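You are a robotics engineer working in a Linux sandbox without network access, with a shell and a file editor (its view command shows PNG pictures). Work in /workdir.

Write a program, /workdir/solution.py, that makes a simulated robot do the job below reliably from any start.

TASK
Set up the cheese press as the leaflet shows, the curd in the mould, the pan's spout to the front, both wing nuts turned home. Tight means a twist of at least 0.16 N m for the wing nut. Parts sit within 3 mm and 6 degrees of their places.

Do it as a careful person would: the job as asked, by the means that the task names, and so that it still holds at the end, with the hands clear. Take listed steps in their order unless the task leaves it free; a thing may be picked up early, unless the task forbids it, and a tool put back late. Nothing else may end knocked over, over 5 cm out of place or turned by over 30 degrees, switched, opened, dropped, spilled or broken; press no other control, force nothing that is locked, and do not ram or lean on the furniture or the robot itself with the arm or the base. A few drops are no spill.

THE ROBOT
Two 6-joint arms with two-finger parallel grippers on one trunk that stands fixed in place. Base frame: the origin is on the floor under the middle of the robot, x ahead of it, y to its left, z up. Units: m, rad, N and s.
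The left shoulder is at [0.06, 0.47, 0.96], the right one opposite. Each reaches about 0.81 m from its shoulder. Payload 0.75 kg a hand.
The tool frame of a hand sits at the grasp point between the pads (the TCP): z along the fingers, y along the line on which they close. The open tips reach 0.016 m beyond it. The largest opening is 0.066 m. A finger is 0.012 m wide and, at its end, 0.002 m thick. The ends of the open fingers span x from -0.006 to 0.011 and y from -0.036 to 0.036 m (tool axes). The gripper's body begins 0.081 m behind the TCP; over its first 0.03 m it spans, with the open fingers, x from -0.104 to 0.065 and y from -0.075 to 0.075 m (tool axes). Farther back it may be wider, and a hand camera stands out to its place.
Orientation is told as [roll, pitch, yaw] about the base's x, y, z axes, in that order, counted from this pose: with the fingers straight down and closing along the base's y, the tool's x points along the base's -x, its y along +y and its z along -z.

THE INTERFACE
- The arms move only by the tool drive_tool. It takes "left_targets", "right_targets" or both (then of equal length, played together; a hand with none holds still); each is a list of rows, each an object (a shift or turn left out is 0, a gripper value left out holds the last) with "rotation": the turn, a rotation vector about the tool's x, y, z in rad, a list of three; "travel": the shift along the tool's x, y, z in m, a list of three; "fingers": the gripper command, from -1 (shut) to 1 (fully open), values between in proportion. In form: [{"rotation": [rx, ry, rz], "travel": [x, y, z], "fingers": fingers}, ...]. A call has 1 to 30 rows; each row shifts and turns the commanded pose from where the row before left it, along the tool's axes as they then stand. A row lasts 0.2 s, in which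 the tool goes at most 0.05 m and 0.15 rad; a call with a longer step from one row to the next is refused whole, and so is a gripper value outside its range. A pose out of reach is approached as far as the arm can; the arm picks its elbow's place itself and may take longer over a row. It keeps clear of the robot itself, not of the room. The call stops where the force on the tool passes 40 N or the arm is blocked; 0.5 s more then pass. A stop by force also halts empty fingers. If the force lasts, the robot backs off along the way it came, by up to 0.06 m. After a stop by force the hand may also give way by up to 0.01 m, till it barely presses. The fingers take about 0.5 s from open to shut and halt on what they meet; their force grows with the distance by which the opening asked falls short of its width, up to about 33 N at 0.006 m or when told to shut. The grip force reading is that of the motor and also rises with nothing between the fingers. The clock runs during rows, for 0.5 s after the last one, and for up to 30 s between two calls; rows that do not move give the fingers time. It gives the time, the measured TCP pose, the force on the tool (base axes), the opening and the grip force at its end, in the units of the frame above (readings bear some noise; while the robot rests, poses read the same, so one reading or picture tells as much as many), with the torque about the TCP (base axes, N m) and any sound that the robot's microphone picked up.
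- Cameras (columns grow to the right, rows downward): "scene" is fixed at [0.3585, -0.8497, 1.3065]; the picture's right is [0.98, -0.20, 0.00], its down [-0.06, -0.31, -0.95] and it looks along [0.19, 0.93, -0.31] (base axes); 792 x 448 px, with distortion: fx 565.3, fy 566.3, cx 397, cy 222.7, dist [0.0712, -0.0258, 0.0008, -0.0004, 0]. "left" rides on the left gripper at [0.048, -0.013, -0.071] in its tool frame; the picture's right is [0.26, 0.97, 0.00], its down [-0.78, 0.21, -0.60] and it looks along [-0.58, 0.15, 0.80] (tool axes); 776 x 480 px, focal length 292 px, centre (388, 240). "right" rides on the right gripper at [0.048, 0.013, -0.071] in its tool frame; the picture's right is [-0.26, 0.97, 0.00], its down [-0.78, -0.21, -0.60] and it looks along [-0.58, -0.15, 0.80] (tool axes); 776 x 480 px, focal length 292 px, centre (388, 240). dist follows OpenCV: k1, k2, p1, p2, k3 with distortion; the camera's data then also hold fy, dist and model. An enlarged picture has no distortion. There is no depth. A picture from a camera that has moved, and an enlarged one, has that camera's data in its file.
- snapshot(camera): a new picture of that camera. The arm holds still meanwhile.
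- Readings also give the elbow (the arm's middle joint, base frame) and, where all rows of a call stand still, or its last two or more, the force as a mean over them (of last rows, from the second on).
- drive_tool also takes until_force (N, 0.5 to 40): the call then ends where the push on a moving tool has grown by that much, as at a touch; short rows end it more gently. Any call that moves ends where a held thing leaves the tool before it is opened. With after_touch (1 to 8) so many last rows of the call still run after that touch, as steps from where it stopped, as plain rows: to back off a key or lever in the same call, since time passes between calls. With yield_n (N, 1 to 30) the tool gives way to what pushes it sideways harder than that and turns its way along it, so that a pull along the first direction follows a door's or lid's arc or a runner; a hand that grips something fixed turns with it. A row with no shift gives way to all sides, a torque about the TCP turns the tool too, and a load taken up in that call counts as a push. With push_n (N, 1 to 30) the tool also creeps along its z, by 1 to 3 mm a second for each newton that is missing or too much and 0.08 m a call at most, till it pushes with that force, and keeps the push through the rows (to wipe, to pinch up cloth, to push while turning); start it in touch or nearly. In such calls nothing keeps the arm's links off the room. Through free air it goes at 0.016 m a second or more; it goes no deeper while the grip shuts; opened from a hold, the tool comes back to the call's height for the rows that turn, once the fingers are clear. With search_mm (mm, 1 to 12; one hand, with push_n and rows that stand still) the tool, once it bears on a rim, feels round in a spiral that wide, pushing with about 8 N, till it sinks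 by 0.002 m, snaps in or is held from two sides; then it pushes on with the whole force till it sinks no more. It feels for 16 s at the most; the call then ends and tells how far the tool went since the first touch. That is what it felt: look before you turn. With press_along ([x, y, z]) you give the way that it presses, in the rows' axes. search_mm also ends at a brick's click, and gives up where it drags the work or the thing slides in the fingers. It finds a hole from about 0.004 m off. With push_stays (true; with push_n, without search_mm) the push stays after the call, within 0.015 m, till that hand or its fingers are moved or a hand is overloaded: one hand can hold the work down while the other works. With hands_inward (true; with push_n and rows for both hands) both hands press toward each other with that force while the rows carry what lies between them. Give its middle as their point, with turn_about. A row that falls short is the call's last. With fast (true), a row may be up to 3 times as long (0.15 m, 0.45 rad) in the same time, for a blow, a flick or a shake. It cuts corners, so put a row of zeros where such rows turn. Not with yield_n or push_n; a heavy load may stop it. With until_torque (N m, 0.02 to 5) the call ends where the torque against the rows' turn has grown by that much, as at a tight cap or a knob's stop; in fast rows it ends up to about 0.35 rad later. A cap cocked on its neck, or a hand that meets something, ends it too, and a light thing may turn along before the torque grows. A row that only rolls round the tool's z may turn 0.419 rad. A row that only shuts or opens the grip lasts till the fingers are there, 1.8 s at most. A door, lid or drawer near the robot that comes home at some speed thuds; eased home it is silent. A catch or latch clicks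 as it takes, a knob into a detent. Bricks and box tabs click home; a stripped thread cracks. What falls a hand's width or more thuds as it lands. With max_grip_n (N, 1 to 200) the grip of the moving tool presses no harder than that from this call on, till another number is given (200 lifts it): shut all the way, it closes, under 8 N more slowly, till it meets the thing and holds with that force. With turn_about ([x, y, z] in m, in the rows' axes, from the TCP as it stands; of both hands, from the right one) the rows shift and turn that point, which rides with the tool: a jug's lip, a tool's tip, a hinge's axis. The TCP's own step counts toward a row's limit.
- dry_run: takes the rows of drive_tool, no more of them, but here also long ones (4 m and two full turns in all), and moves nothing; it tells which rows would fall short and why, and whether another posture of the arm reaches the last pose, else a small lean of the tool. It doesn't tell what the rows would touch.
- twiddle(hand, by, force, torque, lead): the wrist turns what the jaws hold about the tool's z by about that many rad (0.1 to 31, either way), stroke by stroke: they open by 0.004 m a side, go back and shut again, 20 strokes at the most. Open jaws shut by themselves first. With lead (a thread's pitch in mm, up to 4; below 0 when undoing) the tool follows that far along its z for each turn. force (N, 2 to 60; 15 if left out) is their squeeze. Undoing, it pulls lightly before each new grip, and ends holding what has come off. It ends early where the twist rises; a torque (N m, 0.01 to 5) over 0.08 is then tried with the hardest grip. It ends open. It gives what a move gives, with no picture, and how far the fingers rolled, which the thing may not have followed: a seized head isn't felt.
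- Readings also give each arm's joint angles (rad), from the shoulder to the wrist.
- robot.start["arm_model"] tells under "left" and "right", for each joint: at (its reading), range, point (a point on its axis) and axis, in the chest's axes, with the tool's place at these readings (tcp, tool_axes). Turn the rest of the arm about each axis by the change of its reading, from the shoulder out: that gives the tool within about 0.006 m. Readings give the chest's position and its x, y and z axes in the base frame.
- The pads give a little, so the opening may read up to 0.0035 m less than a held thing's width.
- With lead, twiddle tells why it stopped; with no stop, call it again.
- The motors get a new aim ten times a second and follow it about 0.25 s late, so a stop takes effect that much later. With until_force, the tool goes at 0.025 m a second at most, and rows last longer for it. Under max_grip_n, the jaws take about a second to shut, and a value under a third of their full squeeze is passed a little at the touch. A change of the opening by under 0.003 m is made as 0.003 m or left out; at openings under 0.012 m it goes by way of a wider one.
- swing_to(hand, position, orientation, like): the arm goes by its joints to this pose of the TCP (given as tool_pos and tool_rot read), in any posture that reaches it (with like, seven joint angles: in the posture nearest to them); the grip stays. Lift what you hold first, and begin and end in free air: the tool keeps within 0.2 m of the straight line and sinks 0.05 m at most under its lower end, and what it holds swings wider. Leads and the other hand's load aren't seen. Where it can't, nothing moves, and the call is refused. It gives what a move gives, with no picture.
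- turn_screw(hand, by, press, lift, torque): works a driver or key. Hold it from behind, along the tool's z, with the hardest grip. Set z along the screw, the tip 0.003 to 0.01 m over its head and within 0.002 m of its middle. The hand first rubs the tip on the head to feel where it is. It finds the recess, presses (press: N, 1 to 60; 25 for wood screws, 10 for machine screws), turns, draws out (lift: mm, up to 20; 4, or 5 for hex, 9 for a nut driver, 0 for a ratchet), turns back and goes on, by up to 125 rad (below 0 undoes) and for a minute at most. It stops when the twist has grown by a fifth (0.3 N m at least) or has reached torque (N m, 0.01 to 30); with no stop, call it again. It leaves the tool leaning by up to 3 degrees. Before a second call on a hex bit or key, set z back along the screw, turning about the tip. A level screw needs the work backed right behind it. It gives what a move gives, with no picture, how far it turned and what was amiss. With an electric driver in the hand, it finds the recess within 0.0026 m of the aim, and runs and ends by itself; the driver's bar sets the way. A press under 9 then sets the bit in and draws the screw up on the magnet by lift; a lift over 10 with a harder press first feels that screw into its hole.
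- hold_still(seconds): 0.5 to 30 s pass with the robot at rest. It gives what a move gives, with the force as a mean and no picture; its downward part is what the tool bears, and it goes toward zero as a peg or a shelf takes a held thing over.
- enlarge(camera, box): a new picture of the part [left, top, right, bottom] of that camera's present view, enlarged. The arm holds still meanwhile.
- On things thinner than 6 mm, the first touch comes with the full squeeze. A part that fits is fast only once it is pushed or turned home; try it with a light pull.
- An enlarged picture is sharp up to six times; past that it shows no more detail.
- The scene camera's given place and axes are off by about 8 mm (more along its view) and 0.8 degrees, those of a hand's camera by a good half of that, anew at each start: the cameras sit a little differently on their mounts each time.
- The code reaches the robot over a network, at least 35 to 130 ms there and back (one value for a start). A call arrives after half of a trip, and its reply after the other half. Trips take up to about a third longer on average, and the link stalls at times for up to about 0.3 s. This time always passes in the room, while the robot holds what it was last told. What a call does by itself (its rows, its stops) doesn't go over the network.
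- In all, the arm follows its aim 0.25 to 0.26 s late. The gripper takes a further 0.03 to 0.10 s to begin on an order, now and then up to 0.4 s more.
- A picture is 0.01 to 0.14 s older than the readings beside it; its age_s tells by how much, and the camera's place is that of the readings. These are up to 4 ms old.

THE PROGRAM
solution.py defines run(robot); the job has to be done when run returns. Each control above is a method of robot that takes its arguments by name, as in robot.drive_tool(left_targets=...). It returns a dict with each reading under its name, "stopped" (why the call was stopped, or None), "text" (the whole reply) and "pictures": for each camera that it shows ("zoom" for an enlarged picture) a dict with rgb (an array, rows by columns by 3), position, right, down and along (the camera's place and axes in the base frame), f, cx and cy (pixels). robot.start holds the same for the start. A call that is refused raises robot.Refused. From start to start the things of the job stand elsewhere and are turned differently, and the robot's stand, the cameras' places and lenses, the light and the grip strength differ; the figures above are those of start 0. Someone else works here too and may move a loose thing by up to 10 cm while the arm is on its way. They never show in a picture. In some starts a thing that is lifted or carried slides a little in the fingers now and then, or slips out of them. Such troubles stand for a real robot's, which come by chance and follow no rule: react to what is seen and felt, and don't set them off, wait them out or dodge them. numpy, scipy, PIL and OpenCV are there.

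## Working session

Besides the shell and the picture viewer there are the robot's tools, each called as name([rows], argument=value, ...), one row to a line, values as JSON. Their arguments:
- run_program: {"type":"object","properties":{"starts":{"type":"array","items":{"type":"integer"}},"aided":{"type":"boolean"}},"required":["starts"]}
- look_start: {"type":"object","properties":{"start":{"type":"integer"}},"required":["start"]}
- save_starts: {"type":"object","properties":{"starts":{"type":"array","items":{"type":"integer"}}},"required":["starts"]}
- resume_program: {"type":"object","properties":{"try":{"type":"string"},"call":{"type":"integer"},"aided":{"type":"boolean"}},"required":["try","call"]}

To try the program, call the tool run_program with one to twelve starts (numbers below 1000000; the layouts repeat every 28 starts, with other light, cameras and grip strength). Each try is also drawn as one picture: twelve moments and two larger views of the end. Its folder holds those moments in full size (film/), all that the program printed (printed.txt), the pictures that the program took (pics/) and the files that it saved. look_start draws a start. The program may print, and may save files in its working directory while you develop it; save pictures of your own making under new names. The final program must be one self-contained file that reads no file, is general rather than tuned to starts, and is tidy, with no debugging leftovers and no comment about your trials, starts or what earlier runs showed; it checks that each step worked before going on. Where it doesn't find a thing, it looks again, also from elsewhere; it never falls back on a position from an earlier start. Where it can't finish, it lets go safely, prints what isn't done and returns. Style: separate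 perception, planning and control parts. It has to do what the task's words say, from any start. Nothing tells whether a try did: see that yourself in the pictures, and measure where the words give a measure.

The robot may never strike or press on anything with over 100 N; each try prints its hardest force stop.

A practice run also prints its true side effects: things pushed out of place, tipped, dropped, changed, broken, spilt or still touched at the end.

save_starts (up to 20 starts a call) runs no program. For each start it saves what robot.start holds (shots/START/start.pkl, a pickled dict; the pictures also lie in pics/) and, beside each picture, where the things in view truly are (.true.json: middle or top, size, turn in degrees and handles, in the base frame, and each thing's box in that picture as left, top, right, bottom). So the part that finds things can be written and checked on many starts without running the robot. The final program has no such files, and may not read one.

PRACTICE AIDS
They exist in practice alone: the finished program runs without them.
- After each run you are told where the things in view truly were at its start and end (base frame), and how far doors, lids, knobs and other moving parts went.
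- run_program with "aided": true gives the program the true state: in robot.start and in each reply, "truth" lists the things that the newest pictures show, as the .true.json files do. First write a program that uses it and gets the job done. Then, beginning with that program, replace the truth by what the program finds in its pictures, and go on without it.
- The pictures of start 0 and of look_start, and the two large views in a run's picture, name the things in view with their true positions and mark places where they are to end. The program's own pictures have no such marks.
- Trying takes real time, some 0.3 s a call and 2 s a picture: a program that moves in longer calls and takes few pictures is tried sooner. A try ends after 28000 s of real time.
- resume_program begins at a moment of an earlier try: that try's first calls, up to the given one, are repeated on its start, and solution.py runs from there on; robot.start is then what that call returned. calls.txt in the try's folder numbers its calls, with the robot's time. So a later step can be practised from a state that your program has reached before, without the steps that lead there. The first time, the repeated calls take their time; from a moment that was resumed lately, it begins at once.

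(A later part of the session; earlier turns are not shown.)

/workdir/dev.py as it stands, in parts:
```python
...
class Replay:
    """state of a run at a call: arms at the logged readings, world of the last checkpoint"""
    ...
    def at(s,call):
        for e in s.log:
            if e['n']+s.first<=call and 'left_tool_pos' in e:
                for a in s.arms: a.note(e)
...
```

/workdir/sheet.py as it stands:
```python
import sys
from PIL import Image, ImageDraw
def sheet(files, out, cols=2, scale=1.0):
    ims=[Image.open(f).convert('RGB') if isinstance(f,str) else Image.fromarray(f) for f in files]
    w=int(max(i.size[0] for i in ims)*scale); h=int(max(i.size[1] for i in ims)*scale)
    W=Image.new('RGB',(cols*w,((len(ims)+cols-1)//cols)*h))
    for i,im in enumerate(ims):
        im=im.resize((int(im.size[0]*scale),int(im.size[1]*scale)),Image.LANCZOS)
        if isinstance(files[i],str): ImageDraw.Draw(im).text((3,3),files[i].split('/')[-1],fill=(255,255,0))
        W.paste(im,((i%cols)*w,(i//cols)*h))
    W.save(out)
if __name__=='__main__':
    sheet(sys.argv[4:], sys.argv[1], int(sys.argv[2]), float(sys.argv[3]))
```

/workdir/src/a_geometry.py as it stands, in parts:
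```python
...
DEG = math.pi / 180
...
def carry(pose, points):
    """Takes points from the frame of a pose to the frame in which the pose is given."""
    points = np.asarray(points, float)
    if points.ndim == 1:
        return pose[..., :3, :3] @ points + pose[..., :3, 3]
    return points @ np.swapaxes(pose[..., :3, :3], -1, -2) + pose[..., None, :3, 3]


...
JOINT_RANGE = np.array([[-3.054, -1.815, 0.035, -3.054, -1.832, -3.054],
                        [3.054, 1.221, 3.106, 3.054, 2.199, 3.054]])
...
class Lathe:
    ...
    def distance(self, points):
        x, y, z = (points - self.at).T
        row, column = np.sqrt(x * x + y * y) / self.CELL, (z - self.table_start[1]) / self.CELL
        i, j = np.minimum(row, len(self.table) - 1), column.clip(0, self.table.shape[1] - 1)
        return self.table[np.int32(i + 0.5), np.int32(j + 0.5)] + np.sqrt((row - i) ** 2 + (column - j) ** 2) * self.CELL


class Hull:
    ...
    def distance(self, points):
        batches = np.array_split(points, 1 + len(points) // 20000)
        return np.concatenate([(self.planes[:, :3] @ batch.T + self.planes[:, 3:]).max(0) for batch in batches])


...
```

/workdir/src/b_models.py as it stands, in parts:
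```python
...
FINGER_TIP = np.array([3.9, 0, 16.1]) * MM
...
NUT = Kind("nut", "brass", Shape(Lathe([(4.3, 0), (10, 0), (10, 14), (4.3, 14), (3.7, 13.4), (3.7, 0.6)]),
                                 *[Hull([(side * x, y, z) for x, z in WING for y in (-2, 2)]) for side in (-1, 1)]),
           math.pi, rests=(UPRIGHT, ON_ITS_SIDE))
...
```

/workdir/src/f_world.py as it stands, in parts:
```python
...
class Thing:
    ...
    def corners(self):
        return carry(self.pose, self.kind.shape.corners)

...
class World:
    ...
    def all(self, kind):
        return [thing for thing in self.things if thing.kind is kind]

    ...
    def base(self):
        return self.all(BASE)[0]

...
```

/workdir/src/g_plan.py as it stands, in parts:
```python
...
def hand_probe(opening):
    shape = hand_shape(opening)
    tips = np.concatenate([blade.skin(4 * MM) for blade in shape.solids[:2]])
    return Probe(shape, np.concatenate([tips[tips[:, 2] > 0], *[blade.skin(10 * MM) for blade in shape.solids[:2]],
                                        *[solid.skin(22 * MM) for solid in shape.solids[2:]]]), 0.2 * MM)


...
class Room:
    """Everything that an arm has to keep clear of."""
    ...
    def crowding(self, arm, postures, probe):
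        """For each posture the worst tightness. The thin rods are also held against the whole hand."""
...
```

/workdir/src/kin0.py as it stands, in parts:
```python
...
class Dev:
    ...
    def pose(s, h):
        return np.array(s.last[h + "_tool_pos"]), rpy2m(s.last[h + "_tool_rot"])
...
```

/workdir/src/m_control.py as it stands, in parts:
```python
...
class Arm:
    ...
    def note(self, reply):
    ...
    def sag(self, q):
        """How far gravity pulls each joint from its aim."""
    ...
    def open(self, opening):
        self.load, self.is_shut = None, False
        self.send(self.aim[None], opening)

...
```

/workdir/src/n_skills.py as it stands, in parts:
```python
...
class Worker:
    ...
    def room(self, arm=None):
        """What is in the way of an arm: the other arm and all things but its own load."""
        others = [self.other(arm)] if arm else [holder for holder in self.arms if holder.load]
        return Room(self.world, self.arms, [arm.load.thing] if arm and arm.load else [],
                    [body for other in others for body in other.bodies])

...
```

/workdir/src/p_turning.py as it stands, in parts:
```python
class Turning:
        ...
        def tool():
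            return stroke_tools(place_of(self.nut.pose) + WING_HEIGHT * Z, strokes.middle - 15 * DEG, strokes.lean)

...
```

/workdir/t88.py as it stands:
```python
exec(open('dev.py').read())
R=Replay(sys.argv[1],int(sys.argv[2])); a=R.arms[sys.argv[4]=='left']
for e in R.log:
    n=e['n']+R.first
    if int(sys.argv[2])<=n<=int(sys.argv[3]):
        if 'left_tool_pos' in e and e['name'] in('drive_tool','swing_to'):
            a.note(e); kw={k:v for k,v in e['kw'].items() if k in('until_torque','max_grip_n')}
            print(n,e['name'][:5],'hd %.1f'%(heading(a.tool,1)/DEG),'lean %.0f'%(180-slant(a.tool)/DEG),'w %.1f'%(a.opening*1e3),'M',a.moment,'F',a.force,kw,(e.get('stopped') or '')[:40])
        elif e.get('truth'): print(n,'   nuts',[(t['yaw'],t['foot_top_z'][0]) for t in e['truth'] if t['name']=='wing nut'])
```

View /tmp/s.jpg

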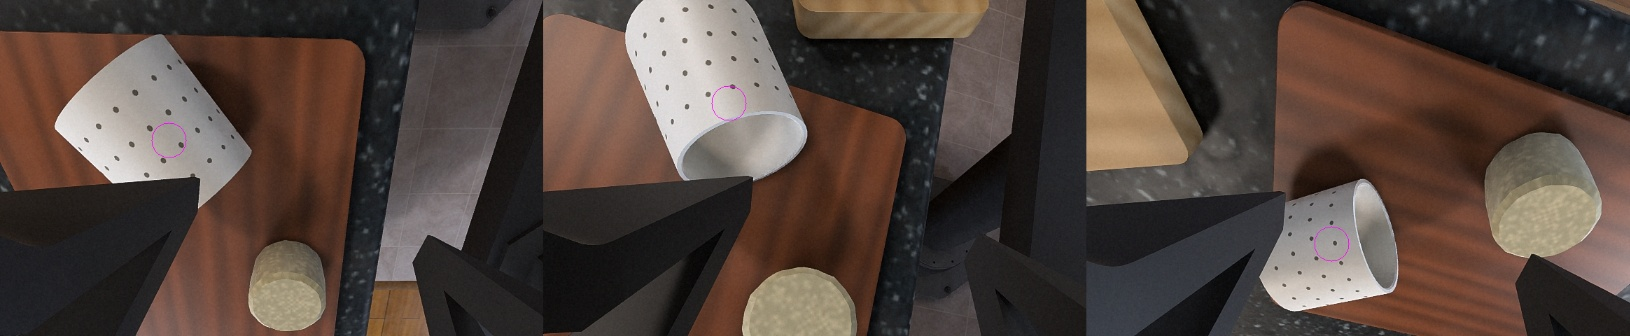

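```bash
cd /workdir; cat > t91.py <<'E'
exec(open('dev.py').read())
run,a,b,name=sys.argv[1],int(sys.argv[2]),int(sys.argv[3]),sys.argv[4]
R=Replay(run,a); prev=None
for e in R.log:
    n=e['n']+R.first
    if a<=n<=b:
        for arm in R.arms:
            if 'left_tool_pos' in e: arm.note(e)
        side='left' if 'left' in str(e['kw'])[:30] else 'right'; arm=R.arms[side=='left']
        T=[('%s t%s'%((np.array(t['centre'])*1e3).round(),t.get('tilt'))) for t in e.get('truth') or [] if name in t['name']]
        print(n,e['name'][:5],side[0],'t%.0f'%e.get('time_s',0),'tip',(carry(arm.tool,FINGER_TIP)*1e3).round(1),'w%.0f'%(arm.opening*1e3),'F',arm.force,*T,e.get('sound') or '',(e.get('stopped') or '')[:60])
E
python3 t91.py 034_start15 199 206 mould; python3 t91.py 034_start19 489 502 washer
```

```text
199 drive r t363 tip [ 201.3 -498.7 1154.2] w18 F [2.3 0.7 4.3] [493. 276. 965.] t90  
200 drive l t369 tip [ 353.1   19.5 1092.1] w18 F [-3.3 11.4 -4.3] [493. 276. 965.] t90  
201 drive l t370 tip [ 353.1   18.4 1092.9] w66 F [-2.7  6.6 -1.1] [493. 276. 965.] t90  
202 enlar l t0 tip [ 353.1   18.4 1092.9] w66 F [-2.7  6.6 -1.1] [493. 276. 965.] t90  
203 drive l t375 tip [ 353.2   18.  1093.1] w17 F [-0.6  3.7 -0.6] [493. 276. 965.] t90  
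204 drive l t380 tip [ 396.2  255.3 1026.5] w17 F [-0.3 -0.1  3.1] [493. 276. 965.] t90  
205 enlar l t0 tip [ 396.2  255.3 1026.5] w17 F [-0.3 -0.1  3.1] [493. 276. 965.] t90  
206 drive l t382 tip [ 366.6  301.6 1087.6] w17 F [-5.3  4.2 -5.3] [493. 276. 965.] t90  
489 drive r t757 tip [ 200.9 -500.5 1151.5] w42 F [ 2.6 -1.7  4.1] [423. -37. 917.] t0 [ 546. -327.  935.] t0  
490 drive l t762 tip [391.8 -29.6 944.8] w31 F [ 0.4 -1.8  2.9] [423. -37. 917.] t0 [ 546. -327.  935.] t0  
491 drive l t763 tip [392.4 -29.1 943.2] w42 F [-0.3 -1.3  1.9] [423. -37. 917.] t0 [ 546. -327.  935.] t0  
492 enlar l t0 tip [392.4 -29.1 943.2] w42 F [-0.3 -1.3  1.9] [423. -37. 917.] t0 [ 546. -327.  935.] t0  
493 drive l t764 tip [413.8 -33.1 928.2] w42 F [-5.3 10.6  0.5] [423. -37. 917.] t0 [ 546. -327.  935.] t0  
494 enlar l t0 tip [413.8 -33.1 928.2] w42 F [-5.3 10.6  0.5] [423. -37. 917.] t0 [ 546. -327.  935.] t0  
495 drive l t766 tip [425.9 -37.5 919.1] w42 F [-5.9 11.4  3. ] [423. -37. 917.] t0 [ 546. -327.  935.] t0  
496 drive l t767 tip [426.6 -37.3 919.3] w42 F [ 1.4 -8.4  4.1] [423. -37. 917.] t0 [ 546. -327.  935.] t0  
497 drive l t768 tip [426.6 -37.3 919.3] w42 F [ 1.3 -7.7  1. ] [423. -37. 917.] t0 [ 546. -327.  935.] t0  
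498 drive l t769 tip [426.6 -37.3 919.3] w42 F [-2.  -0.3  4.3] [423. -37. 917.] t0 [ 546. -327.  935.] t0  
499 drive l t771 tip [430.6 -34.7 919.2] w0 F [-0.6  1.   4.8] [451. -50. 917.] t0 [ 546. -327.  935.] t0  
500 drive l t772 tip [433.6 -32.8 919.3] w41 F [-1.1  2.   4. ] [451. -50. 917.] t0 [ 546. -327.  935.] t0  
501 drive l t774 tip [402.8 -23.4 943.9] w41 F [  5.1 -13.4  -2.7] [451. -50. 917.] t0 [ 546. -327.  935.] t0  
502 drive l t778 tip [ 201.1  498.5 1150.7] w41 F [ 2.4 -0.7  4.4] [451. -50. 917.] t0 [ 546. -327.  935.] t0  
```

```bash
cd /workdir; python3 lg.py 034_start16 745 812 -a | cut -c1-200 | grep -v settle; python3 t90.py 034_start19 502 511 washer .43,-.03
```

```text
  f257 n nut .78 -0.1 -0.1 -0.1 | -0 -0 0
#748 t1300 r3317 STROKE hub 0.14 89/90 h217.6 y-110 TRUE z219 y71 b20 w17.8 Mz 0.24 
#750 t1303 r3321 shut -> 44.9 F [0.8 0.6 -0.2]
  f258 n nut .62 -0.1 -0.0 0.3 | 0 -0 0
#754 t1316 r3358 STROKE WING 0.14 89/90 h217.7 y161 TRUE z218 y-18 b20 w44.9 Mz 0.46 
#756 t1318 r3361 shut -> 17.8 F [-2 6.7 -0.1]
  f259 n nut .64 0.1 0.3 -0.7 | 0 -0 -0
#761 t1322 r3371 STROKE hub 0.14 2/91 h217.0 y159 TRUE z218 y-20 b19 w18.0 Mz -0.22 row 3 (left torque grew by the amount as 
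#761 t1322 r3371 tighten 
#761 t1322 r3371 plan_strokes -> 0s
#761 t1322 r3371 reach 
  f260 n nut .78 0.0 0.5 -0.3 | -0 -0 1
  f261 n nut .79 0.1 0.2 -0.2 | -0 -0 -1
  f262 n nut .81 0.2 0.0 0.3 | -0 -0 -0
#775 t1343 r3398 shut -> 0.0 F [3.6 5.7 1.7]
#775 t1343 r3398 !! tighten Trouble the nut was not gripped
#776 t1344 r3400 turn_home step11:nut
  f263 s press .48 -3.2 -0.6 0.1 | 0 0 0
#780 t1354 r3415 plan_strokes -> 0s
#780 t1354 r3415 reach 
  f264 n nut .69 -0.2 -0.2 0.2 | -0 -0 1
  f265 n nut .74 -0.1 0.1 0.5 | -0 -0 0
  f266 n nut .57 -0.3 -0.2 -0.0 | 0 -0 0
  f267 n press .69 -0.2 -0.3 -0.1 | 0 -0 0
  f268 n nut .62 -0.6 -0.3 0.1 | 0 -0 -1
  f269 n nut .62 -0.4 0.0 0.2 | 0 -0 -1
#787 t1365 r3430 run_down 
#789 t1368 r3435 shut -> 17.8 F [0.9 -3.8 0.2]
  f270 n nut .63 -0.2 -0.0 -0.1 | 0 -0 -0
#794 t1372 r3445 STROKE hub 0.14 2/89 h217.4 y157 TRUE z218 y-22 b19 w18.0 Mz -0.26 row 3 (left torque grew by the amount as 
#794 t1372 r3445 tighten 
#794 t1372 r3445 plan_strokes -> 0s
#794 t1372 r3445 reach 
  f271 n nut .76 -0.0 0.4 -0.8 | -0 -0 1
  f272 n nut .78 0.4 -0.0 -0.1 | -0 -0 -1
  f273 n nut .81 0.3 0.5 0.2 | -0 -0 -0
#809 t1393 r3476 shut -> 0.0 F [2.8 5.1 -0.8]
#809 t1393 r3476 !! tighten Trouble the nut was not gripped
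#810 t1394 r3478 turn_home step11:nut
[ 0.56 -0.26  0.93] 3
[0.546, -0.327, 0.935] 0
0.63 [ 0.24 -0.16  0.92] room False d 352 
0.51 [ 0.4  -0.29  0.92] room True d 154 
0.48 [0.61 0.02 0.92] room True d 356 
0.46 [ 0.59 -0.06  0.92] room True d 273 
0.43 [0.63 0.17 0.92] room True d 500 
0.43 [0.23 0.18 0.92] room False d 596 
0.37 [0.61 0.17 0.92] room True d 497 
0.35 [0.39 0.02 0.92] room True d 383 
0.34 [0.4  0.18 0.92] room True d 533 
0.33 [0.41 0.18 0.92] room True d 529 
0.33 [0.6  0.1  0.92] room True d 429 
0.32 [0.26 0.16 0.92] room False d 563 
0.32 [ 0.2  -0.05  0.92] room False d 444 
0.31 [0.58 0.07 0.92] room True d 400 Traceback (most recent call last):
  File "/workdir/t90.py", line 17, in <module>
    cv2.imwrite('/tmp/s.jpg',cv2.resize(np.hstack(ims),None,fx=.7,fy=.7))
                                        ~~~~~~~~~^^^^^
    return _nx.concatenate(arrs, 1, dtype=dtype, casting=casting)
           ~~~~~~~~~~~~~~~^^^^^^^^^^^^^^^^^^^^^^^^^^^^^^^^^^^^^^^
ValueError: need at least one array to concatenate
```

View /tmp/s.jpg

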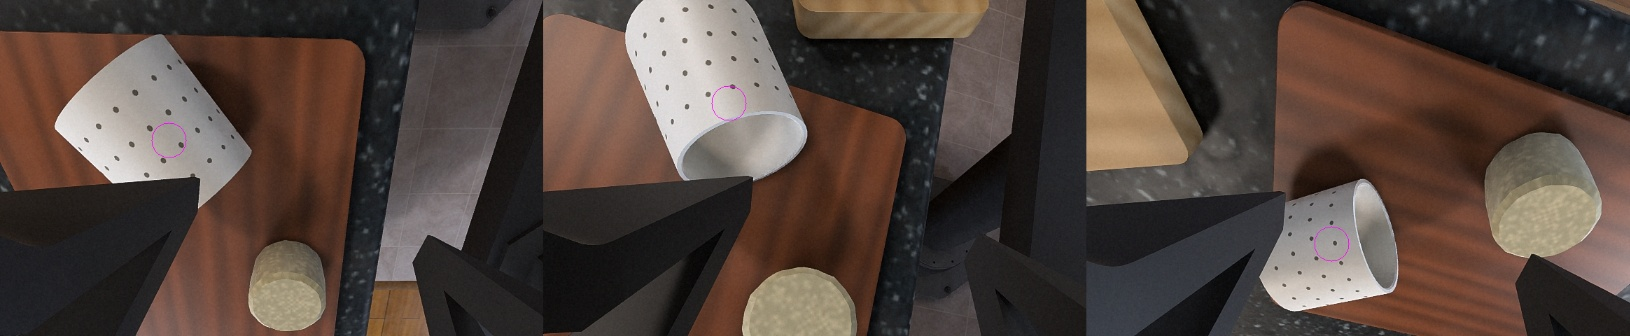

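```bash
cd /workdir; python3 t91.py 034_start15 41 199 mould | awk '{k=$(NF-3) $(NF-2) $(NF-1) $NF; if ($0 ~ /\] t[0-9]/ && k!=p) {print l2; print l1; print; p=k}; l2=l1; l1=$0}' | tail -12; python3 lg.py 034_start15 41 199 -b | cut -c1-260 | grep -v "settle\|shut" | head -40
```

```text
44 enlar l t0 tip [ 510.5  227.  1026. ] w66 F [-6.6  2.  -2. ] [491. 310. 962.] t0  
45 drive l t104 tip [ 511.   226.8 1026.4] w36 F [-9.5  3.1 -2.6] [491. 310. 962.] t0  
46 drive l t108 tip [ 612.4  131.4 1013.8] w36 F [-4.8  1.7 12.6] [494. 303. 969.] t11  
46 drive l t108 tip [ 612.4  131.4 1013.8] w36 F [-4.8  1.7 12.6] [494. 303. 969.] t11  
47 snaps l t0 tip [ 612.4  131.4 1013.8] w36 F [-4.8  1.7 12.6] [494. 303. 969.] t11  
48 drive l t111 tip [629.1 108.5 965.2] w36 F [-12.    6.2  -0.5] [497. 278. 965.] t90  
47 snaps l t0 tip [ 612.4  131.4 1013.8] w36 F [-4.8  1.7 12.6] [494. 303. 969.] t11  
48 drive l t111 tip [629.1 108.5 965.2] w36 F [-12.    6.2  -0.5] [497. 278. 965.] t90  
49 drive l t112 tip [629.1 108.3 964.9] w7 F [-12.2   5.5  -0.3] [496. 278. 965.] t90  
48 drive l t111 tip [629.1 108.5 965.2] w36 F [-12.    6.2  -0.5] [497. 278. 965.] t90  
49 drive l t112 tip [629.1 108.3 964.9] w7 F [-12.2   5.5  -0.3] [496. 278. 965.] t90  
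50 drive l t116 tip [616.9  36.4 964.4] w8 F [-2.3  6.8  0. ] [493. 276. 965.] t90  
#41 t91 r699 fit1 spring v2 sup 0.79 d [-0.85 1 -3.05] [0.5 -2.6 0.9]
#41 t91 r700 find_front 
#44 t98 r710 place_base 
#44 t98 r713 plan_workplace -> [437 43 915] y-73 3s
#104 t212 r905 fit step0:pan
#113 t227 r930 run left pan off [137.1 434.5 8.9]
#123 t246 r973 HOVER [-0.1 0.3] TRUE (-14 -5) z41 t1 y-1
#127 t252 r982 check_seat left pan off [0 0 0]
#128 t252 r984 align step0:pan
#132 t264 r1002 fit step1:grid
#141 t282 r1032 run left grid off [182.7 277.8 9.6]
#151 t301 r1082 HOVER [0.7 -0.2] TRUE (1 0) z51 t1 y-31
#157 t308 r1096 check_seat left grid off [0 0 0]
#169 t327 r1137 run right grid off [-2.3 0.2 30.2]
#182 t343 r1180 HOVER [0 -0.1] TRUE (1 0) z51 t0 y0
#191 t352 r1202 HOVER [0.2 0.4] TRUE (2 1) z49 t0 y-1
#197 t359 r1217 check_seat right grid off [0 0 0]
#198 t359 r1219 align step1:grid
```

```bash
cd /workdir; python3 t91.py 034_start16 766 777 "wing nut" | cut -c1-170; python3 t88.py 034_start16 770 775 right | cut -c1-120;  python3 t88.py 034_start16 770 775 left | cut -c1-120; python3 sheet.py /tmp/s.jpg 3 0.66 runs/034_start16/fit259.jpg runs/034_start16/fit261.jpg runs/034_start16/fit262.jpg
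```

```text
766 enlar r t0 tip [ 304.8   70.6 1172. ] w60 F [-0.2 -1.9  2.3] [ 326.   96. 1145.] t0 [ 505.  159. 1153.] t0  
767 drive r t1335 tip [ 330.4  102.  1155.4] w60 F [ -4.3 -10.7  -4.4] [ 326.   96. 1145.] t0 [ 505.  159. 1153.] t0  
768 enlar r t0 tip [ 330.4  102.  1155.4] w60 F [ -4.3 -10.7  -4.4] [ 326.   96. 1145.] t0 [ 505.  159. 1153.] t0  
769 drive r t1338 tip [ 331.   103.4 1155. ] w60 F [-3.4 -8.3 -3. ] [ 326.   96. 1145.] t0 [ 505.  159. 1153.] t0  
770 enlar r t0 tip [ 331.   103.4 1155. ] w60 F [-3.4 -8.3 -3. ] [ 326.   96. 1145.] t0 [ 505.  159. 1153.] t0  
771 drive r t1339 tip [ 329.8  104.4 1155.2] w60 F [4.7 8.1 1.9] [ 326.   96. 1145.] t0 [ 505.  159. 1153.] t0  
772 drive r t1340 tip [ 329.7  104.4 1155.6] w60 F [3.3 7.5 0.2] [ 326.   96. 1145.] t0 [ 505.  159. 1153.] t0  
773 drive r t1341 tip [ 330.2  102.5 1157.7] w60 F [ 7.3 12.1  3.3] [ 326.   96. 1145.] t0 [ 505.  159. 1153.] t0  
774 drive r t1342 tip [ 328.5  103.1 1157.6] w60 F [ 5.  10.8  3.5] [ 326.   96. 1145.] t0 [ 505.  159. 1153.] t0  
775 drive r t1343 tip [ 328.9  101.9 1161.8] w0 F [3.6 5.7 1.7] [ 326.   96. 1145.] t0 [ 505.  159. 1153.] t0  
776 drive r t1344 tip [ 328.2  101.9 1163.2] w66 F [4.5 9.1 3.8] [ 326.   96. 1145.] t0 [ 505.  159. 1153.] t0  
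777 drive r t1349 tip [ 203.9 -495.1 1157.1] w66 F [3.6 1.1 4.2] [ 326.   96. 1145.] t0 [ 505.  159. 1153.] t0  
770    nuts [(-20.0, 1.133), (80.0, 1.141)]
771 drive hd 159.3 lean 65 w 60.0 M [-0.11  0.1   0.03] F [4.7 8.1 1.9] {} 
772 drive hd 159.4 lean 65 w 60.0 M [ 0.12 -0.1  -0.01] F [3.3 7.5 0.2] {} 
773 drive hd 159.4 lean 66 w 60.0 M [-0.19  0.15  0.03] F [ 7.3 12.1  3.3] {} 
774 drive hd 159.3 lean 66 w 60.0 M [-0.18  0.    0.02] F [ 5.  10.8  3.5] {} 
775 drive hd 159.2 lean 66 w 0.0 M [ 0.14 -0.03 -0.05] F [3.6 5.7 1.7] {'max_grip_n': 200} 
770    nuts [(-20.0, 1.133), (80.0, 1.141)]
771 drive hd 101.5 lean 16 w 61.4 M [ 0.06 -0.1   0.04] F [ 1.2 -0.7  1.8] {} 
772 drive hd 101.5 lean 16 w 61.4 M [ 0.07 -0.12  0.01] F [ 1.1 -0.6  1. ] {} 
773 drive hd 101.5 lean 16 w 61.4 M [ 0.1  -0.1   0.02] F [1.9 0.7 1.9] {} 
774 drive hd 101.5 lean 16 w 61.4 M [ 0.07 -0.09  0.06] F [0.8 0.  1.6] {} 
775 drive hd 101.5 lean 16 w 61.4 M [ 0.05 -0.11  0.02] F [ 0.7 -0.9  1.2] {'max_grip_n': 200} 
```

View /tmp/s.jpg

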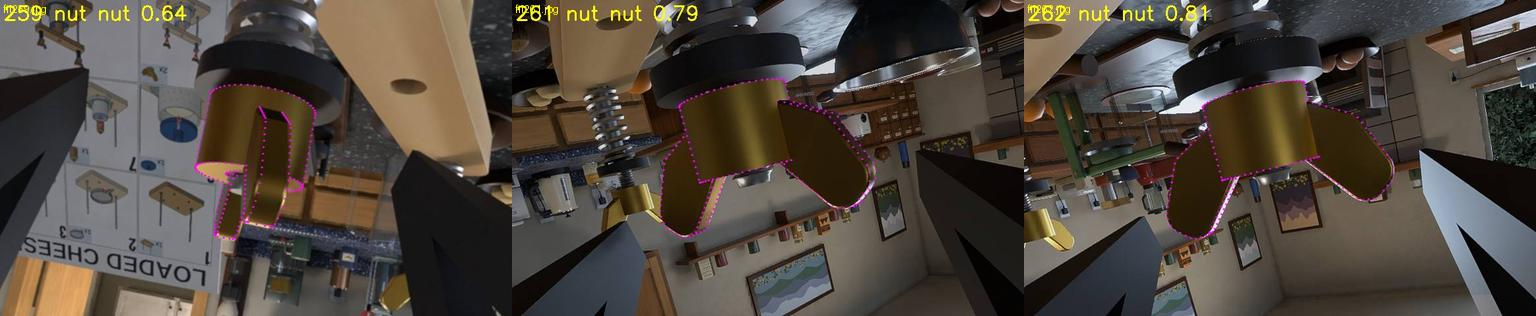

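```bash
cd /workdir; grep settle runs/034_start16/log.txt | awk -F'[# ]' '$2>740 && $2<880' | cut -c1-100; cat > t92.py <<'E'
exec(open('dev.py').read())
R=Replay('034_start16',770); a=R.arms[0]
for c in range(764,777):
    R.at(c); e=[e for e in R.log if e['n']+R.first==c][0]
    print(c,e['name'][:5],a.q,len(e['kw'].get('right_targets',[])), e.get('text','')[:0])
print(JOINT_RANGE, R.world.base.pose[:3,3])
R.at(774); room=Room(R.world,R.arms,[t for t in R.world.all(NUT)]); print(room.crowding(a,a.q,hand_probe(0.062)))
for s in room.solids:
    d=s.distance(carry(a.tool,hand_probe(0.06).points)).min()
    if d<.03: print(d*1e3,s.corners.mean(0))
print([x.get('text','') for x in R.log if x['n']==774])
E
python3 t92.py; ls runs/034_start16/film | head -20; sed -n '/^# ---- The arm/,/^# ---- /p' src/a_geometry.py | head -45; sed -n 116,152p src/a_geometry.py
```

```text
#743 t1289 r3288    settle 1 [-0.4  -0.17 -0.43]
#749 t1301 r3318    settle 1 [0.05 0.13 1.04]
#755 t1317 r3359    settle 1 [0.66 0.08 0.83]
#774 t1342 r3397    settle 4 [-0.35  2.31  7.17]
#788 t1366 r3432    settle 1 [ 0.78  0.14 -0.93]
#808 t1392 r3475    settle 4 [ 0.92  2.55 11.3 ]
#822 t1416 r3511    settle 1 [ 0.36  0.04 -0.33]
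#842 t1441 r3551    settle 4 [ 0.04  2.68 10.35]
#857 t1466 r3586    settle 2 [ 0.23 -0.21 -0.27]
#877 t1492 r3627    settle 4 [ 1.74  3.49 12.09]
764 drive [-0.19 -0.79  1.85  0.    1.8   0.01] 0 
765 drive [ 1.27  0.17  1.33 -0.64  0.64  0.72] 20 
766 enlar [ 1.27  0.17  1.33 -0.64  0.64  0.72] 0 
767 drive [ 1.24  0.31  1.19 -0.59  0.62  0.66] 6 
768 enlar [ 1.24  0.31  1.19 -0.59  0.62  0.66] 0 
769 drive [ 1.09  0.29  1.22  0.24  0.51 -0.27] 7 
770 enlar [ 1.09  0.29  1.22  0.24  0.51 -0.27] 0 
771 drive [ 1.1   0.29  1.23  0.21  0.5  -0.23] 2 
772 drive [ 1.1   0.28  1.23  0.22  0.5  -0.24] 2 
773 drive [ 1.09  0.28  1.23  0.22  0.5  -0.25] 2 
774 drive [ 1.1   0.28  1.24  0.21  0.5  -0.23] 2 
775 drive [ 1.1   0.27  1.23  0.21  0.5  -0.23] 1 
776 drive [ 1.1   0.27  1.23  0.21  0.49 -0.24] 1 
[[-3.05 -1.81  0.04 -3.05 -1.83 -3.05]
 [ 3.05  1.22  3.11  3.05  2.2   3.05]] [0.42 0.13 0.92]
0.15111552443500065
21.67516015470028 [0.33 0.1  1.03]
23.538533598184586 [0.33 0.1  1.13]
["time_s: 1341.8\nleft_tool_pos: [0.1983, 0.4921, 1.1662]\nleft_tool_rot: [-0.037, -0.272, 0.19]\nleft_force: [0.8, 0.0, 1.6]\nleft_moment: [0.07, -0.09, 0.06]\nleft_width: 0.0614\nleft_finger_force: 0.1\nleft_joint angles: [-0.222, -0.805, 0.0, 1.861, 0.045, 1.815, -0.021]\nleft_elbow: [-0.11, 0.4319, 1.2112]\nright_tool_pos: [0.3189, 0.0941, 1.1654]\nright_tool_rot: [-0.112, -1.143, 1.326]\nright_force: [5.0, 10.8, 3.5]\nright_moment: [-0.18, 0.0, 0.02]\nright_width: 0.06\nright_finger_force: 0.0\nright_joint angles: [1.114, 0.279, 0.0, 1.239, 0.176, 0.487, -0.246]\nright_elbow: [0.1218, -0.3452, 1.2321]\nright joints allow a turn about the tool's z of: [3.316, -2.793]\nchest position: [0.0001, 0.0, 0.96]\nchest axes: [[1.0, 0.0, 0.0], [0.0, 1.0, 0.0], [0.0, 0.0, 1.0]]"]
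00_0s.png
01_34s.png
02_111s.png
03_187s.png
04_262s.png
05_370s.png
06_510s.png
07_714s.png
08_929s.png
09_1157s.png
10_1353s.png
11_1499s.png
# ---- Kinematics: waist, shoulder, elbow, forearm roll, wrist bend, wrist roll ----------

UPPER_ARM = np.array([0.05955, 0.0, 0.3])
FOREARM = 0.3
WRIST_TO_TCP = 0.1997
JOINT_RANGE = np.array([[-3.054, -1.815, 0.035, -3.054, -1.832, -3.054],
                        [3.054, 1.221, 3.106, 3.054, 2.199, 3.054]])


def link_poses(shoulder, q):
    """The poses of the upper arm, the forearm, the wrist and the tool."""
    upper = shift(shoulder) @ turn(Z, q[..., 0]) @ turn(Y, q[..., 1])
    fore = upper @ shift(UPPER_ARM) @ turn(Y, q[..., 2])
    wrist = fore @ shift(FOREARM * Z) @ turn(Z, q[..., 3]) @ turn(Y, q[..., 4])
    return upper, fore, wrist, wrist @ turn(Z, q[..., 5]) @ shift(WRIST_TO_TCP * Z)


def tool_pose(shoulder, q):
    return link_poses(shoulder, q)[3]


def joint_angles(shoulder, tool):
    """The posture with the elbow up that gives a tool pose; NaN where it is out of reach."""
    wrist = place_of(tool) - WRIST_TO_TCP * tool[..., :3, 2] - shoulder
    upper, crook = norm(UPPER_ARM), math.atan2(UPPER_ARM[0], UPPER_ARM[2])
    cosine = ((wrist ** 2).sum(-1) - upper ** 2 - FOREARM ** 2) / (2 * upper * FOREARM)
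    bend = np.arccos(np.clip(cosine, -1, 1))
    waist = np.arctan2(wrist[..., 1], wrist[..., 0])
    lift = (np.arctan2(norm(wrist[..., :2], axis=-1), wrist[..., 2]) - crook
            - np.arctan2(FOREARM * np.sin(bend), upper + FOREARM * np.cos(bend)))
    rest = invert(turn(Z, waist) @ turn(Y, lift + bend + crook)) @ tool
    q = np.stack([waist, lift, bend + crook, np.arctan2(rest[..., 1, 2], rest[..., 0, 2]),
                  slant(rest), np.arctan2(rest[..., 2, 1], -rest[..., 2, 0])], -1)
    return np.where((abs(cosine) < 1)[..., None], q, np.nan)


# ---- Solids: each tells its edges, what it hides and how far points are from it --------
```

```bash
cd /workdir; cat > t92.py <<'E'
exec(open('dev.py').read())
np.set_printoptions(precision=4)
R=Replay('034_start16',770); a=R.arms[0]
for c in range(765,778):
    R.at(c); e=[e for e in R.log if e['n']+R.first==c][0]
    rows=e['kw'].get('right_targets',[])
    if rows: print(c,a.reading,'travel world',(a.tool[:3,:3]@np.sum([r.get('travel',[0,0,0]) for r in rows],0)*1e3).round(1),'rot',(np.sum([r.get('rotation',[0,0,0]) for r in rows],0)/DEG).round(1),e['right_joint angles'][2],[l for l in e['text'].split('\n') if not l.startswith(('left','right_','chest','time','right joints'))])
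print(a.sag(a.q),a.offsets)
E
python3 t92.py
```

```text
765 [ 1.29    0.1761  1.3316 -0.6765  0.6284  0.7079] travel world [-316.6  519.5  171.7] rot [-43.  -54.1 -39.6] 0.0 []
767 [ 1.2528  0.3107  1.1943 -0.6223  0.6047  0.6505] travel world [ 25.7  32.2 -13.3] rot [-0.2 -0.8  0.3] 0.0 []
769 [ 1.1048  0.2874  1.2298  0.2097  0.4997 -0.2768] travel world [ 6.2 -2.7 -4.1] rot [-17.5   0.4  -7.9] 0.0 []
771 [ 1.1132  0.2869  1.2309  0.1738  0.4932 -0.2391] travel world [-5.  -4.1 11.7] rot [ 0.4 -1.2  0.1] 0.0 []
772 [ 1.112   0.2864  1.2317  0.1837  0.4919 -0.2477] travel world [ 3.  -2.1  1. ] rot [ 0.2 -0.2  0. ] 0.0 []
773 [ 1.1095  0.2793  1.2383  0.1879  0.4875 -0.254 ] travel world [-0.  -0.7  1. ] rot [ 0.  -0.2 -0. ] 0.0 []
774 [ 1.1148  0.278   1.2408  0.1731  0.4846 -0.2408] travel world [-3.3  1.1  0.5] rot [-0.2 -0.1  0. ] 0.0 []
775 [ 1.1131  0.2728  1.2389  0.1746  0.4852 -0.2387] travel world [-0. -0. -0.] rot [ 0.  0. -0.] 0.0 []
776 [ 1.1135  0.2707  1.2396  0.1794  0.483  -0.2427] travel world [-0. -0. -0.] rot [ 0.  0. -0.] 0.0 []
777 [-0.1621 -0.7861  1.8353 -0.032   1.8009  0.0166] travel world [-492.5 -339.   207.5] rot [51.9 52.8 60.2] 0.0 []
[ 0.     -0.0007  0.0078 -0.      0.0011  0.    ] [-0.0151 -0.0017 -0.0054  0.0345  0.0105  0.0072]
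```

View /workdir/runs/034_start16/film/10_1353s.png

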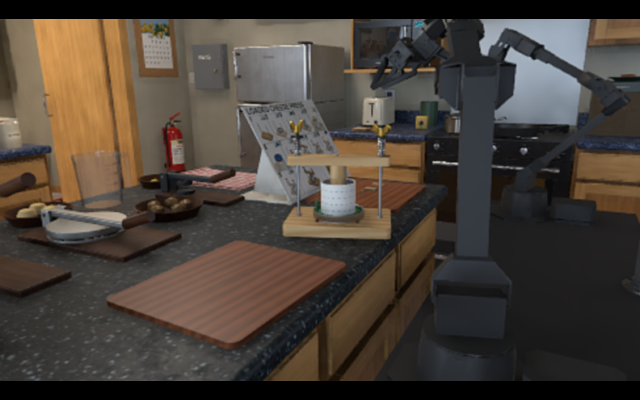

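```bash
cd /workdir && wc -l src/*.py && cat src/m_control.py
```

```text
   330 src/a_geometry.py
   108 src/b_models.py
   249 src/c_vision.py
   146 src/d_calibration.py
    81 src/e_search.py
   300 src/f_world.py
   474 src/g_plan.py
   238 src/h_press.py
   109 src/kin0.py
   182 src/m_control.py
   419 src/n_skills.py
   133 src/o_insertion.py
   111 src/p_turning.py
    22 src/z_job.py
  2902 total


# ======================================================================================
# CONTROL
# ======================================================================================

class Stopped(Trouble):
    """The robot ended a move early."""


class Arm:
    """One arm with its calibration. Postures are true joint angles: readings plus offsets."""

    FRICTION = np.array([2.8, 2.2, 7.8, 0.8, 2.0, 1.8]) * 1e-3
    FRICTION_BY_LOAD = np.array([0, 0.67, 0, 0.3, 0.7, 0])
    FINGERS_DOWN = turn(Y, math.pi)

    def __init__(self, robot, side):
        self.robot, self.side = robot, side
        self.mirror = np.array([-1, 1, 1, -1, 1, -1] if side == "left" else [1] * 6)
        self.shoulder = np.array(robot.start["chest position"]) + [0.06, -0.47 * self.mirror[0], 0]
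        self.offsets, self.mount = np.zeros(6), CAMERA_MOUNT[side]
        self.trim, self.load, self.is_shut = np.zeros(6), None, False
        self.note(robot.start)
        self.aim, self.aim_is_known = self.reading, False

    def note(self, reply):
        tool = shift(reply[f"{self.side}_tool_pos"]) @ self.FINGERS_DOWN
        tool[:3, :3] = Rotation.from_euler("xyz", reply[f"{self.side}_tool_rot"]).as_matrix() @ tool[:3, :3]
        coarse = np.delete(reply[f"{self.side}_joint angles"], 2) * self.mirror
        fine = joint_angles(self.shoulder, tool)
        self.reading = fine if np.all(abs(fine - coarse) < 0.01) else coarse
        self.opening = reply[f"{self.side}_width"]
        self.force = np.array(reply[f"{self.side}_force"])
        self.moment = np.array(reply[f"{self.side}_moment"])

    @property
    def q(self):
        return self.reading + self.offsets

    @property
    def tool(self):
        return tool_pose(self.shoulder, self.q)

    @property
    def bodies(self):
        _, fore, _, tool = link_poses(self.shoulder, self.q)
        return [(hand_shape(self.opening), tool), (FOREARM_BODY, fore)]

    def posture(self, tool):
        return joint_angles(self.shoulder, tool)

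    def sag(self, q):
        """How far gravity pulls each joint from its aim."""
        upper, fore, wrist, tool = link_poses(self.shoulder, q)
        hand, arm = tool[..., :3, 2], fore[..., :3, 2]
        levers = [0 * hand, 2.5 * hand + 8.3 * arm + 15.3 * upper[..., :3, :3] @ unit(UPPER_ARM),
                  1.1 * hand + 8.7 * arm, 9.8 * hand, 3.8 * hand, -1.7 * tool[..., :3, 0]]
        axes = [0 * hand, upper[..., :3, 1], upper[..., :3, 1], arm, wrist[..., :3, 1], hand]
        return 1e-3 * np.stack([(np.cross(lever, -Z) * axis).sum(-1) for lever, axis in zip(levers, axes)], -1)

    def swing(self, q):
        """An absolute move through free air, after which the motors' aim is known."""
        aim = q - self.offsets - self.sag(q)
        tool = tool_pose(self.shoulder, aim)
        turned = Rotation.from_matrix((tool @ self.FINGERS_DOWN)[:3, :3]).as_euler("xyz")
        with contextlib.suppress(self.robot.Refused):
            self.note(self.robot.swing_to(hand=self.side, position=place_of(tool).tolist(), orientation=turned.tolist(),
                                          like=np.insert(aim * self.mirror, 2, 0).tolist()))
            self.aim, self.aim_is_known = aim, True

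    def drive(self, rows, **options):
        try:
            reply = self.robot.drive_tool(**{f"{self.side}_targets": rows}, **options)
        except self.robot.Refused as refusal:
            raise Trouble(f"a move was refused: {refusal}") from refusal
        self.note(reply)
        return reply

    def paced(self, path, speed):
        """Postures along a path, one for each row, easing in and out."""
        tools = tool_pose(self.shoulder, path)
        steps = difference(tools[:-1], tools[1:])
        rows = np.maximum(norm(steps[:, :3], axis=1) / (0.2 * speed), norm(steps[:, 3:], axis=1) / min(0.28, 1.4 * speed))
        rows = np.r_[0, np.cumsum(np.maximum(rows, abs(np.diff(path, axis=0)).max(1) / 0.3) + 1e-9)]
        count = math.ceil(rows[-1]) + (2 if rows[-1] > 1 else 0)
        pace = np.minimum(np.minimum(np.arange(1, count + 1) / 2, np.arange(count, 0, -1) / 3), 1)
        marks = np.cumsum(pace) / pace.sum() * rows[-1]
        return np.stack([np.interp(marks, rows, column) for column in path.T], 1)

    def aims(self, postures):
        """The aims that take the arm through postures: each joint is led by its sag and its friction."""
        last, way, ways = self.q, np.zeros(6), []
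        for q in postures:
            moving = abs(q - last) > 7e-4
            way, last = np.where(moving, np.sign(q - last), way), np.where(moving, q, last)
            ways.append(way)
        sag = self.sag(postures)
        return postures - self.offsets - sag + self.trim + np.array(ways) * (self.FRICTION + self.FRICTION_BY_LOAD * abs(sag))

    def send(self, aims, fingers=None, **options):
        """Plays joint aims as rows; raises Stopped where the robot ends them early."""
        for first in range(0, len(aims), 30):
            chunk = np.concatenate([[self.aim], aims[first:first + 30]])
            tools = tool_pose(self.shoulder, chunk)
            steps = difference(tools[:-1], tools[1:])
            rows = [{"travel": step[:3].tolist(), "rotation": step[3:].tolist()} for step in steps]
            if fingers is not None:
                rows[0]["fingers"] = float(np.clip(2 * fingers / FULL_OPENING - 1, -1, 1))
            if norm(steps[:, :3], axis=1).max() > 0.049 or norm(steps[:, 3:], axis=1).max() > 0.149:
                options["fast"] = True
            reply, self.aim = self.drive(rows, **options), chunk[-1]
            if reply["stopped"] or "out of reach" in reply["text"]:
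                self.aim, self.aim_is_known = self.reading, False
                raise Stopped(f"the {self.side} arm was stopped: {reply['stopped'] or 'out of reach'}")

    def follow(self, legs, speed, rest=0, **options):
        """Goes along chains of postures, slowing down between them, and rests for some rows."""
        if np.isnan(np.concatenate(legs)).any():
            raise Trouble(f"the {self.side} arm does not reach there")
        starts = [self.q] + [leg[-1] for leg in legs]
        aims = self.aims(np.concatenate([self.paced(np.r_[[start], leg], speed) for start, leg in zip(starts, legs)]))
        self.send(np.concatenate([aims, aims[-1:].repeat(rest, 0)]), **options)

    def go(self, postures, speed=0.26):
        """Goes from posture to posture by even turns of the joints."""
        if not self.aim_is_known:
            self.swing(self.q)
        self.trim = np.zeros(6)
        self.follow([np.linspace(a, b, 12)[1:] for a, b in itertools.pairwise([self.q, *postures])], speed, rest=1)

    def glide(self, tool, speed=0.08):
        """Moves the tool along a straight line."""
        step = difference(self.tool, tool)
        shares = np.linspace(0, 1, 2 + int(norm(step[:3]) / 0.01 + norm(step[3:]) / 0.05))[1:]
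        path = self.posture(self.tool @ nudge(shares[:, None] * step))
        if not abs(np.diff(np.r_[[self.q], path], axis=0)).max() < 0.6:
            raise Trouble(f"the {self.side} arm does not reach there")
        self.follow([path], speed, rest=1)

    def settle(self, tool, tolerance=0.8 * MM):
        """Glides to a pose in free air and makes up for what the arm falls short; its height matters least."""
        for _ in range(4):
            self.glide(tool)
            self.trim += 0.4 * (self.posture(tool) - self.q).clip(-0.008, 0.008)
            if norm((place_of(self.tool) - place_of(tool)) * [1, 1, 0.6]) < tolerance:
                break

    def feel_down(self):
        """Feels round in a spiral until the held thing sinks, and presses it on down."""
        lower = self.aim + self.posture(shift(-MM * Z) @ self.tool) - self.q
        down = unit(difference(*tool_pose(self.shoulder, np.array([self.aim, lower])))[:3])
        self.drive([{"travel": [0, 0, 0]}] * 3, push_n=3, search_mm=5, press_along=down.tolist())
        self.aim, self.aim_is_known = self.reading, False
        self.swing(self.q)

    def relax(self):
        """Stops pulling or pushing."""
        self.send((self.reading - self.sag(self.q))[None].repeat(2, 0))

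    def open(self, opening):
        self.load, self.is_shut = None, False
        self.send(self.aim[None], opening)

    def shut(self, force=200, rest=0):
        self.is_shut = True
        self.send(self.aim[None].repeat(1 + rest, 0), 0, max_grip_n=force)

    def grips(self, width):
        """Whether the opening is that of a thing so wide, which may give a little."""
        return max(0.25 * MM, 0.85 * width - 4 * MM) < self.opening < width + 5 * MM

    def snapshot(self):
        return Shot(self.robot.snapshot(camera=self.side)["pictures"][self.side], self)

    def close_up(self, points, margin=1.15):
        """An enlarged picture round the given points."""
        pixels = blank_view(self.tool @ self.mount).project(points)[0].clip(0, PICTURE_SIZE)
        size = PICTURE_SIZE * np.clip((np.ptp(pixels, axis=0) / PICTURE_SIZE).max() * margin + 0.04, 1 / 6, 1)
        corner = ((pixels.min(0) + pixels.max(0) - size) / 2).clip(0, PICTURE_SIZE - size)
        window = np.r_[corner, corner + size].round().astype(int).tolist()
        return Shot(self.robot.enlarge(camera=self.side, box=window)["pictures"]["zoom"], self)
```

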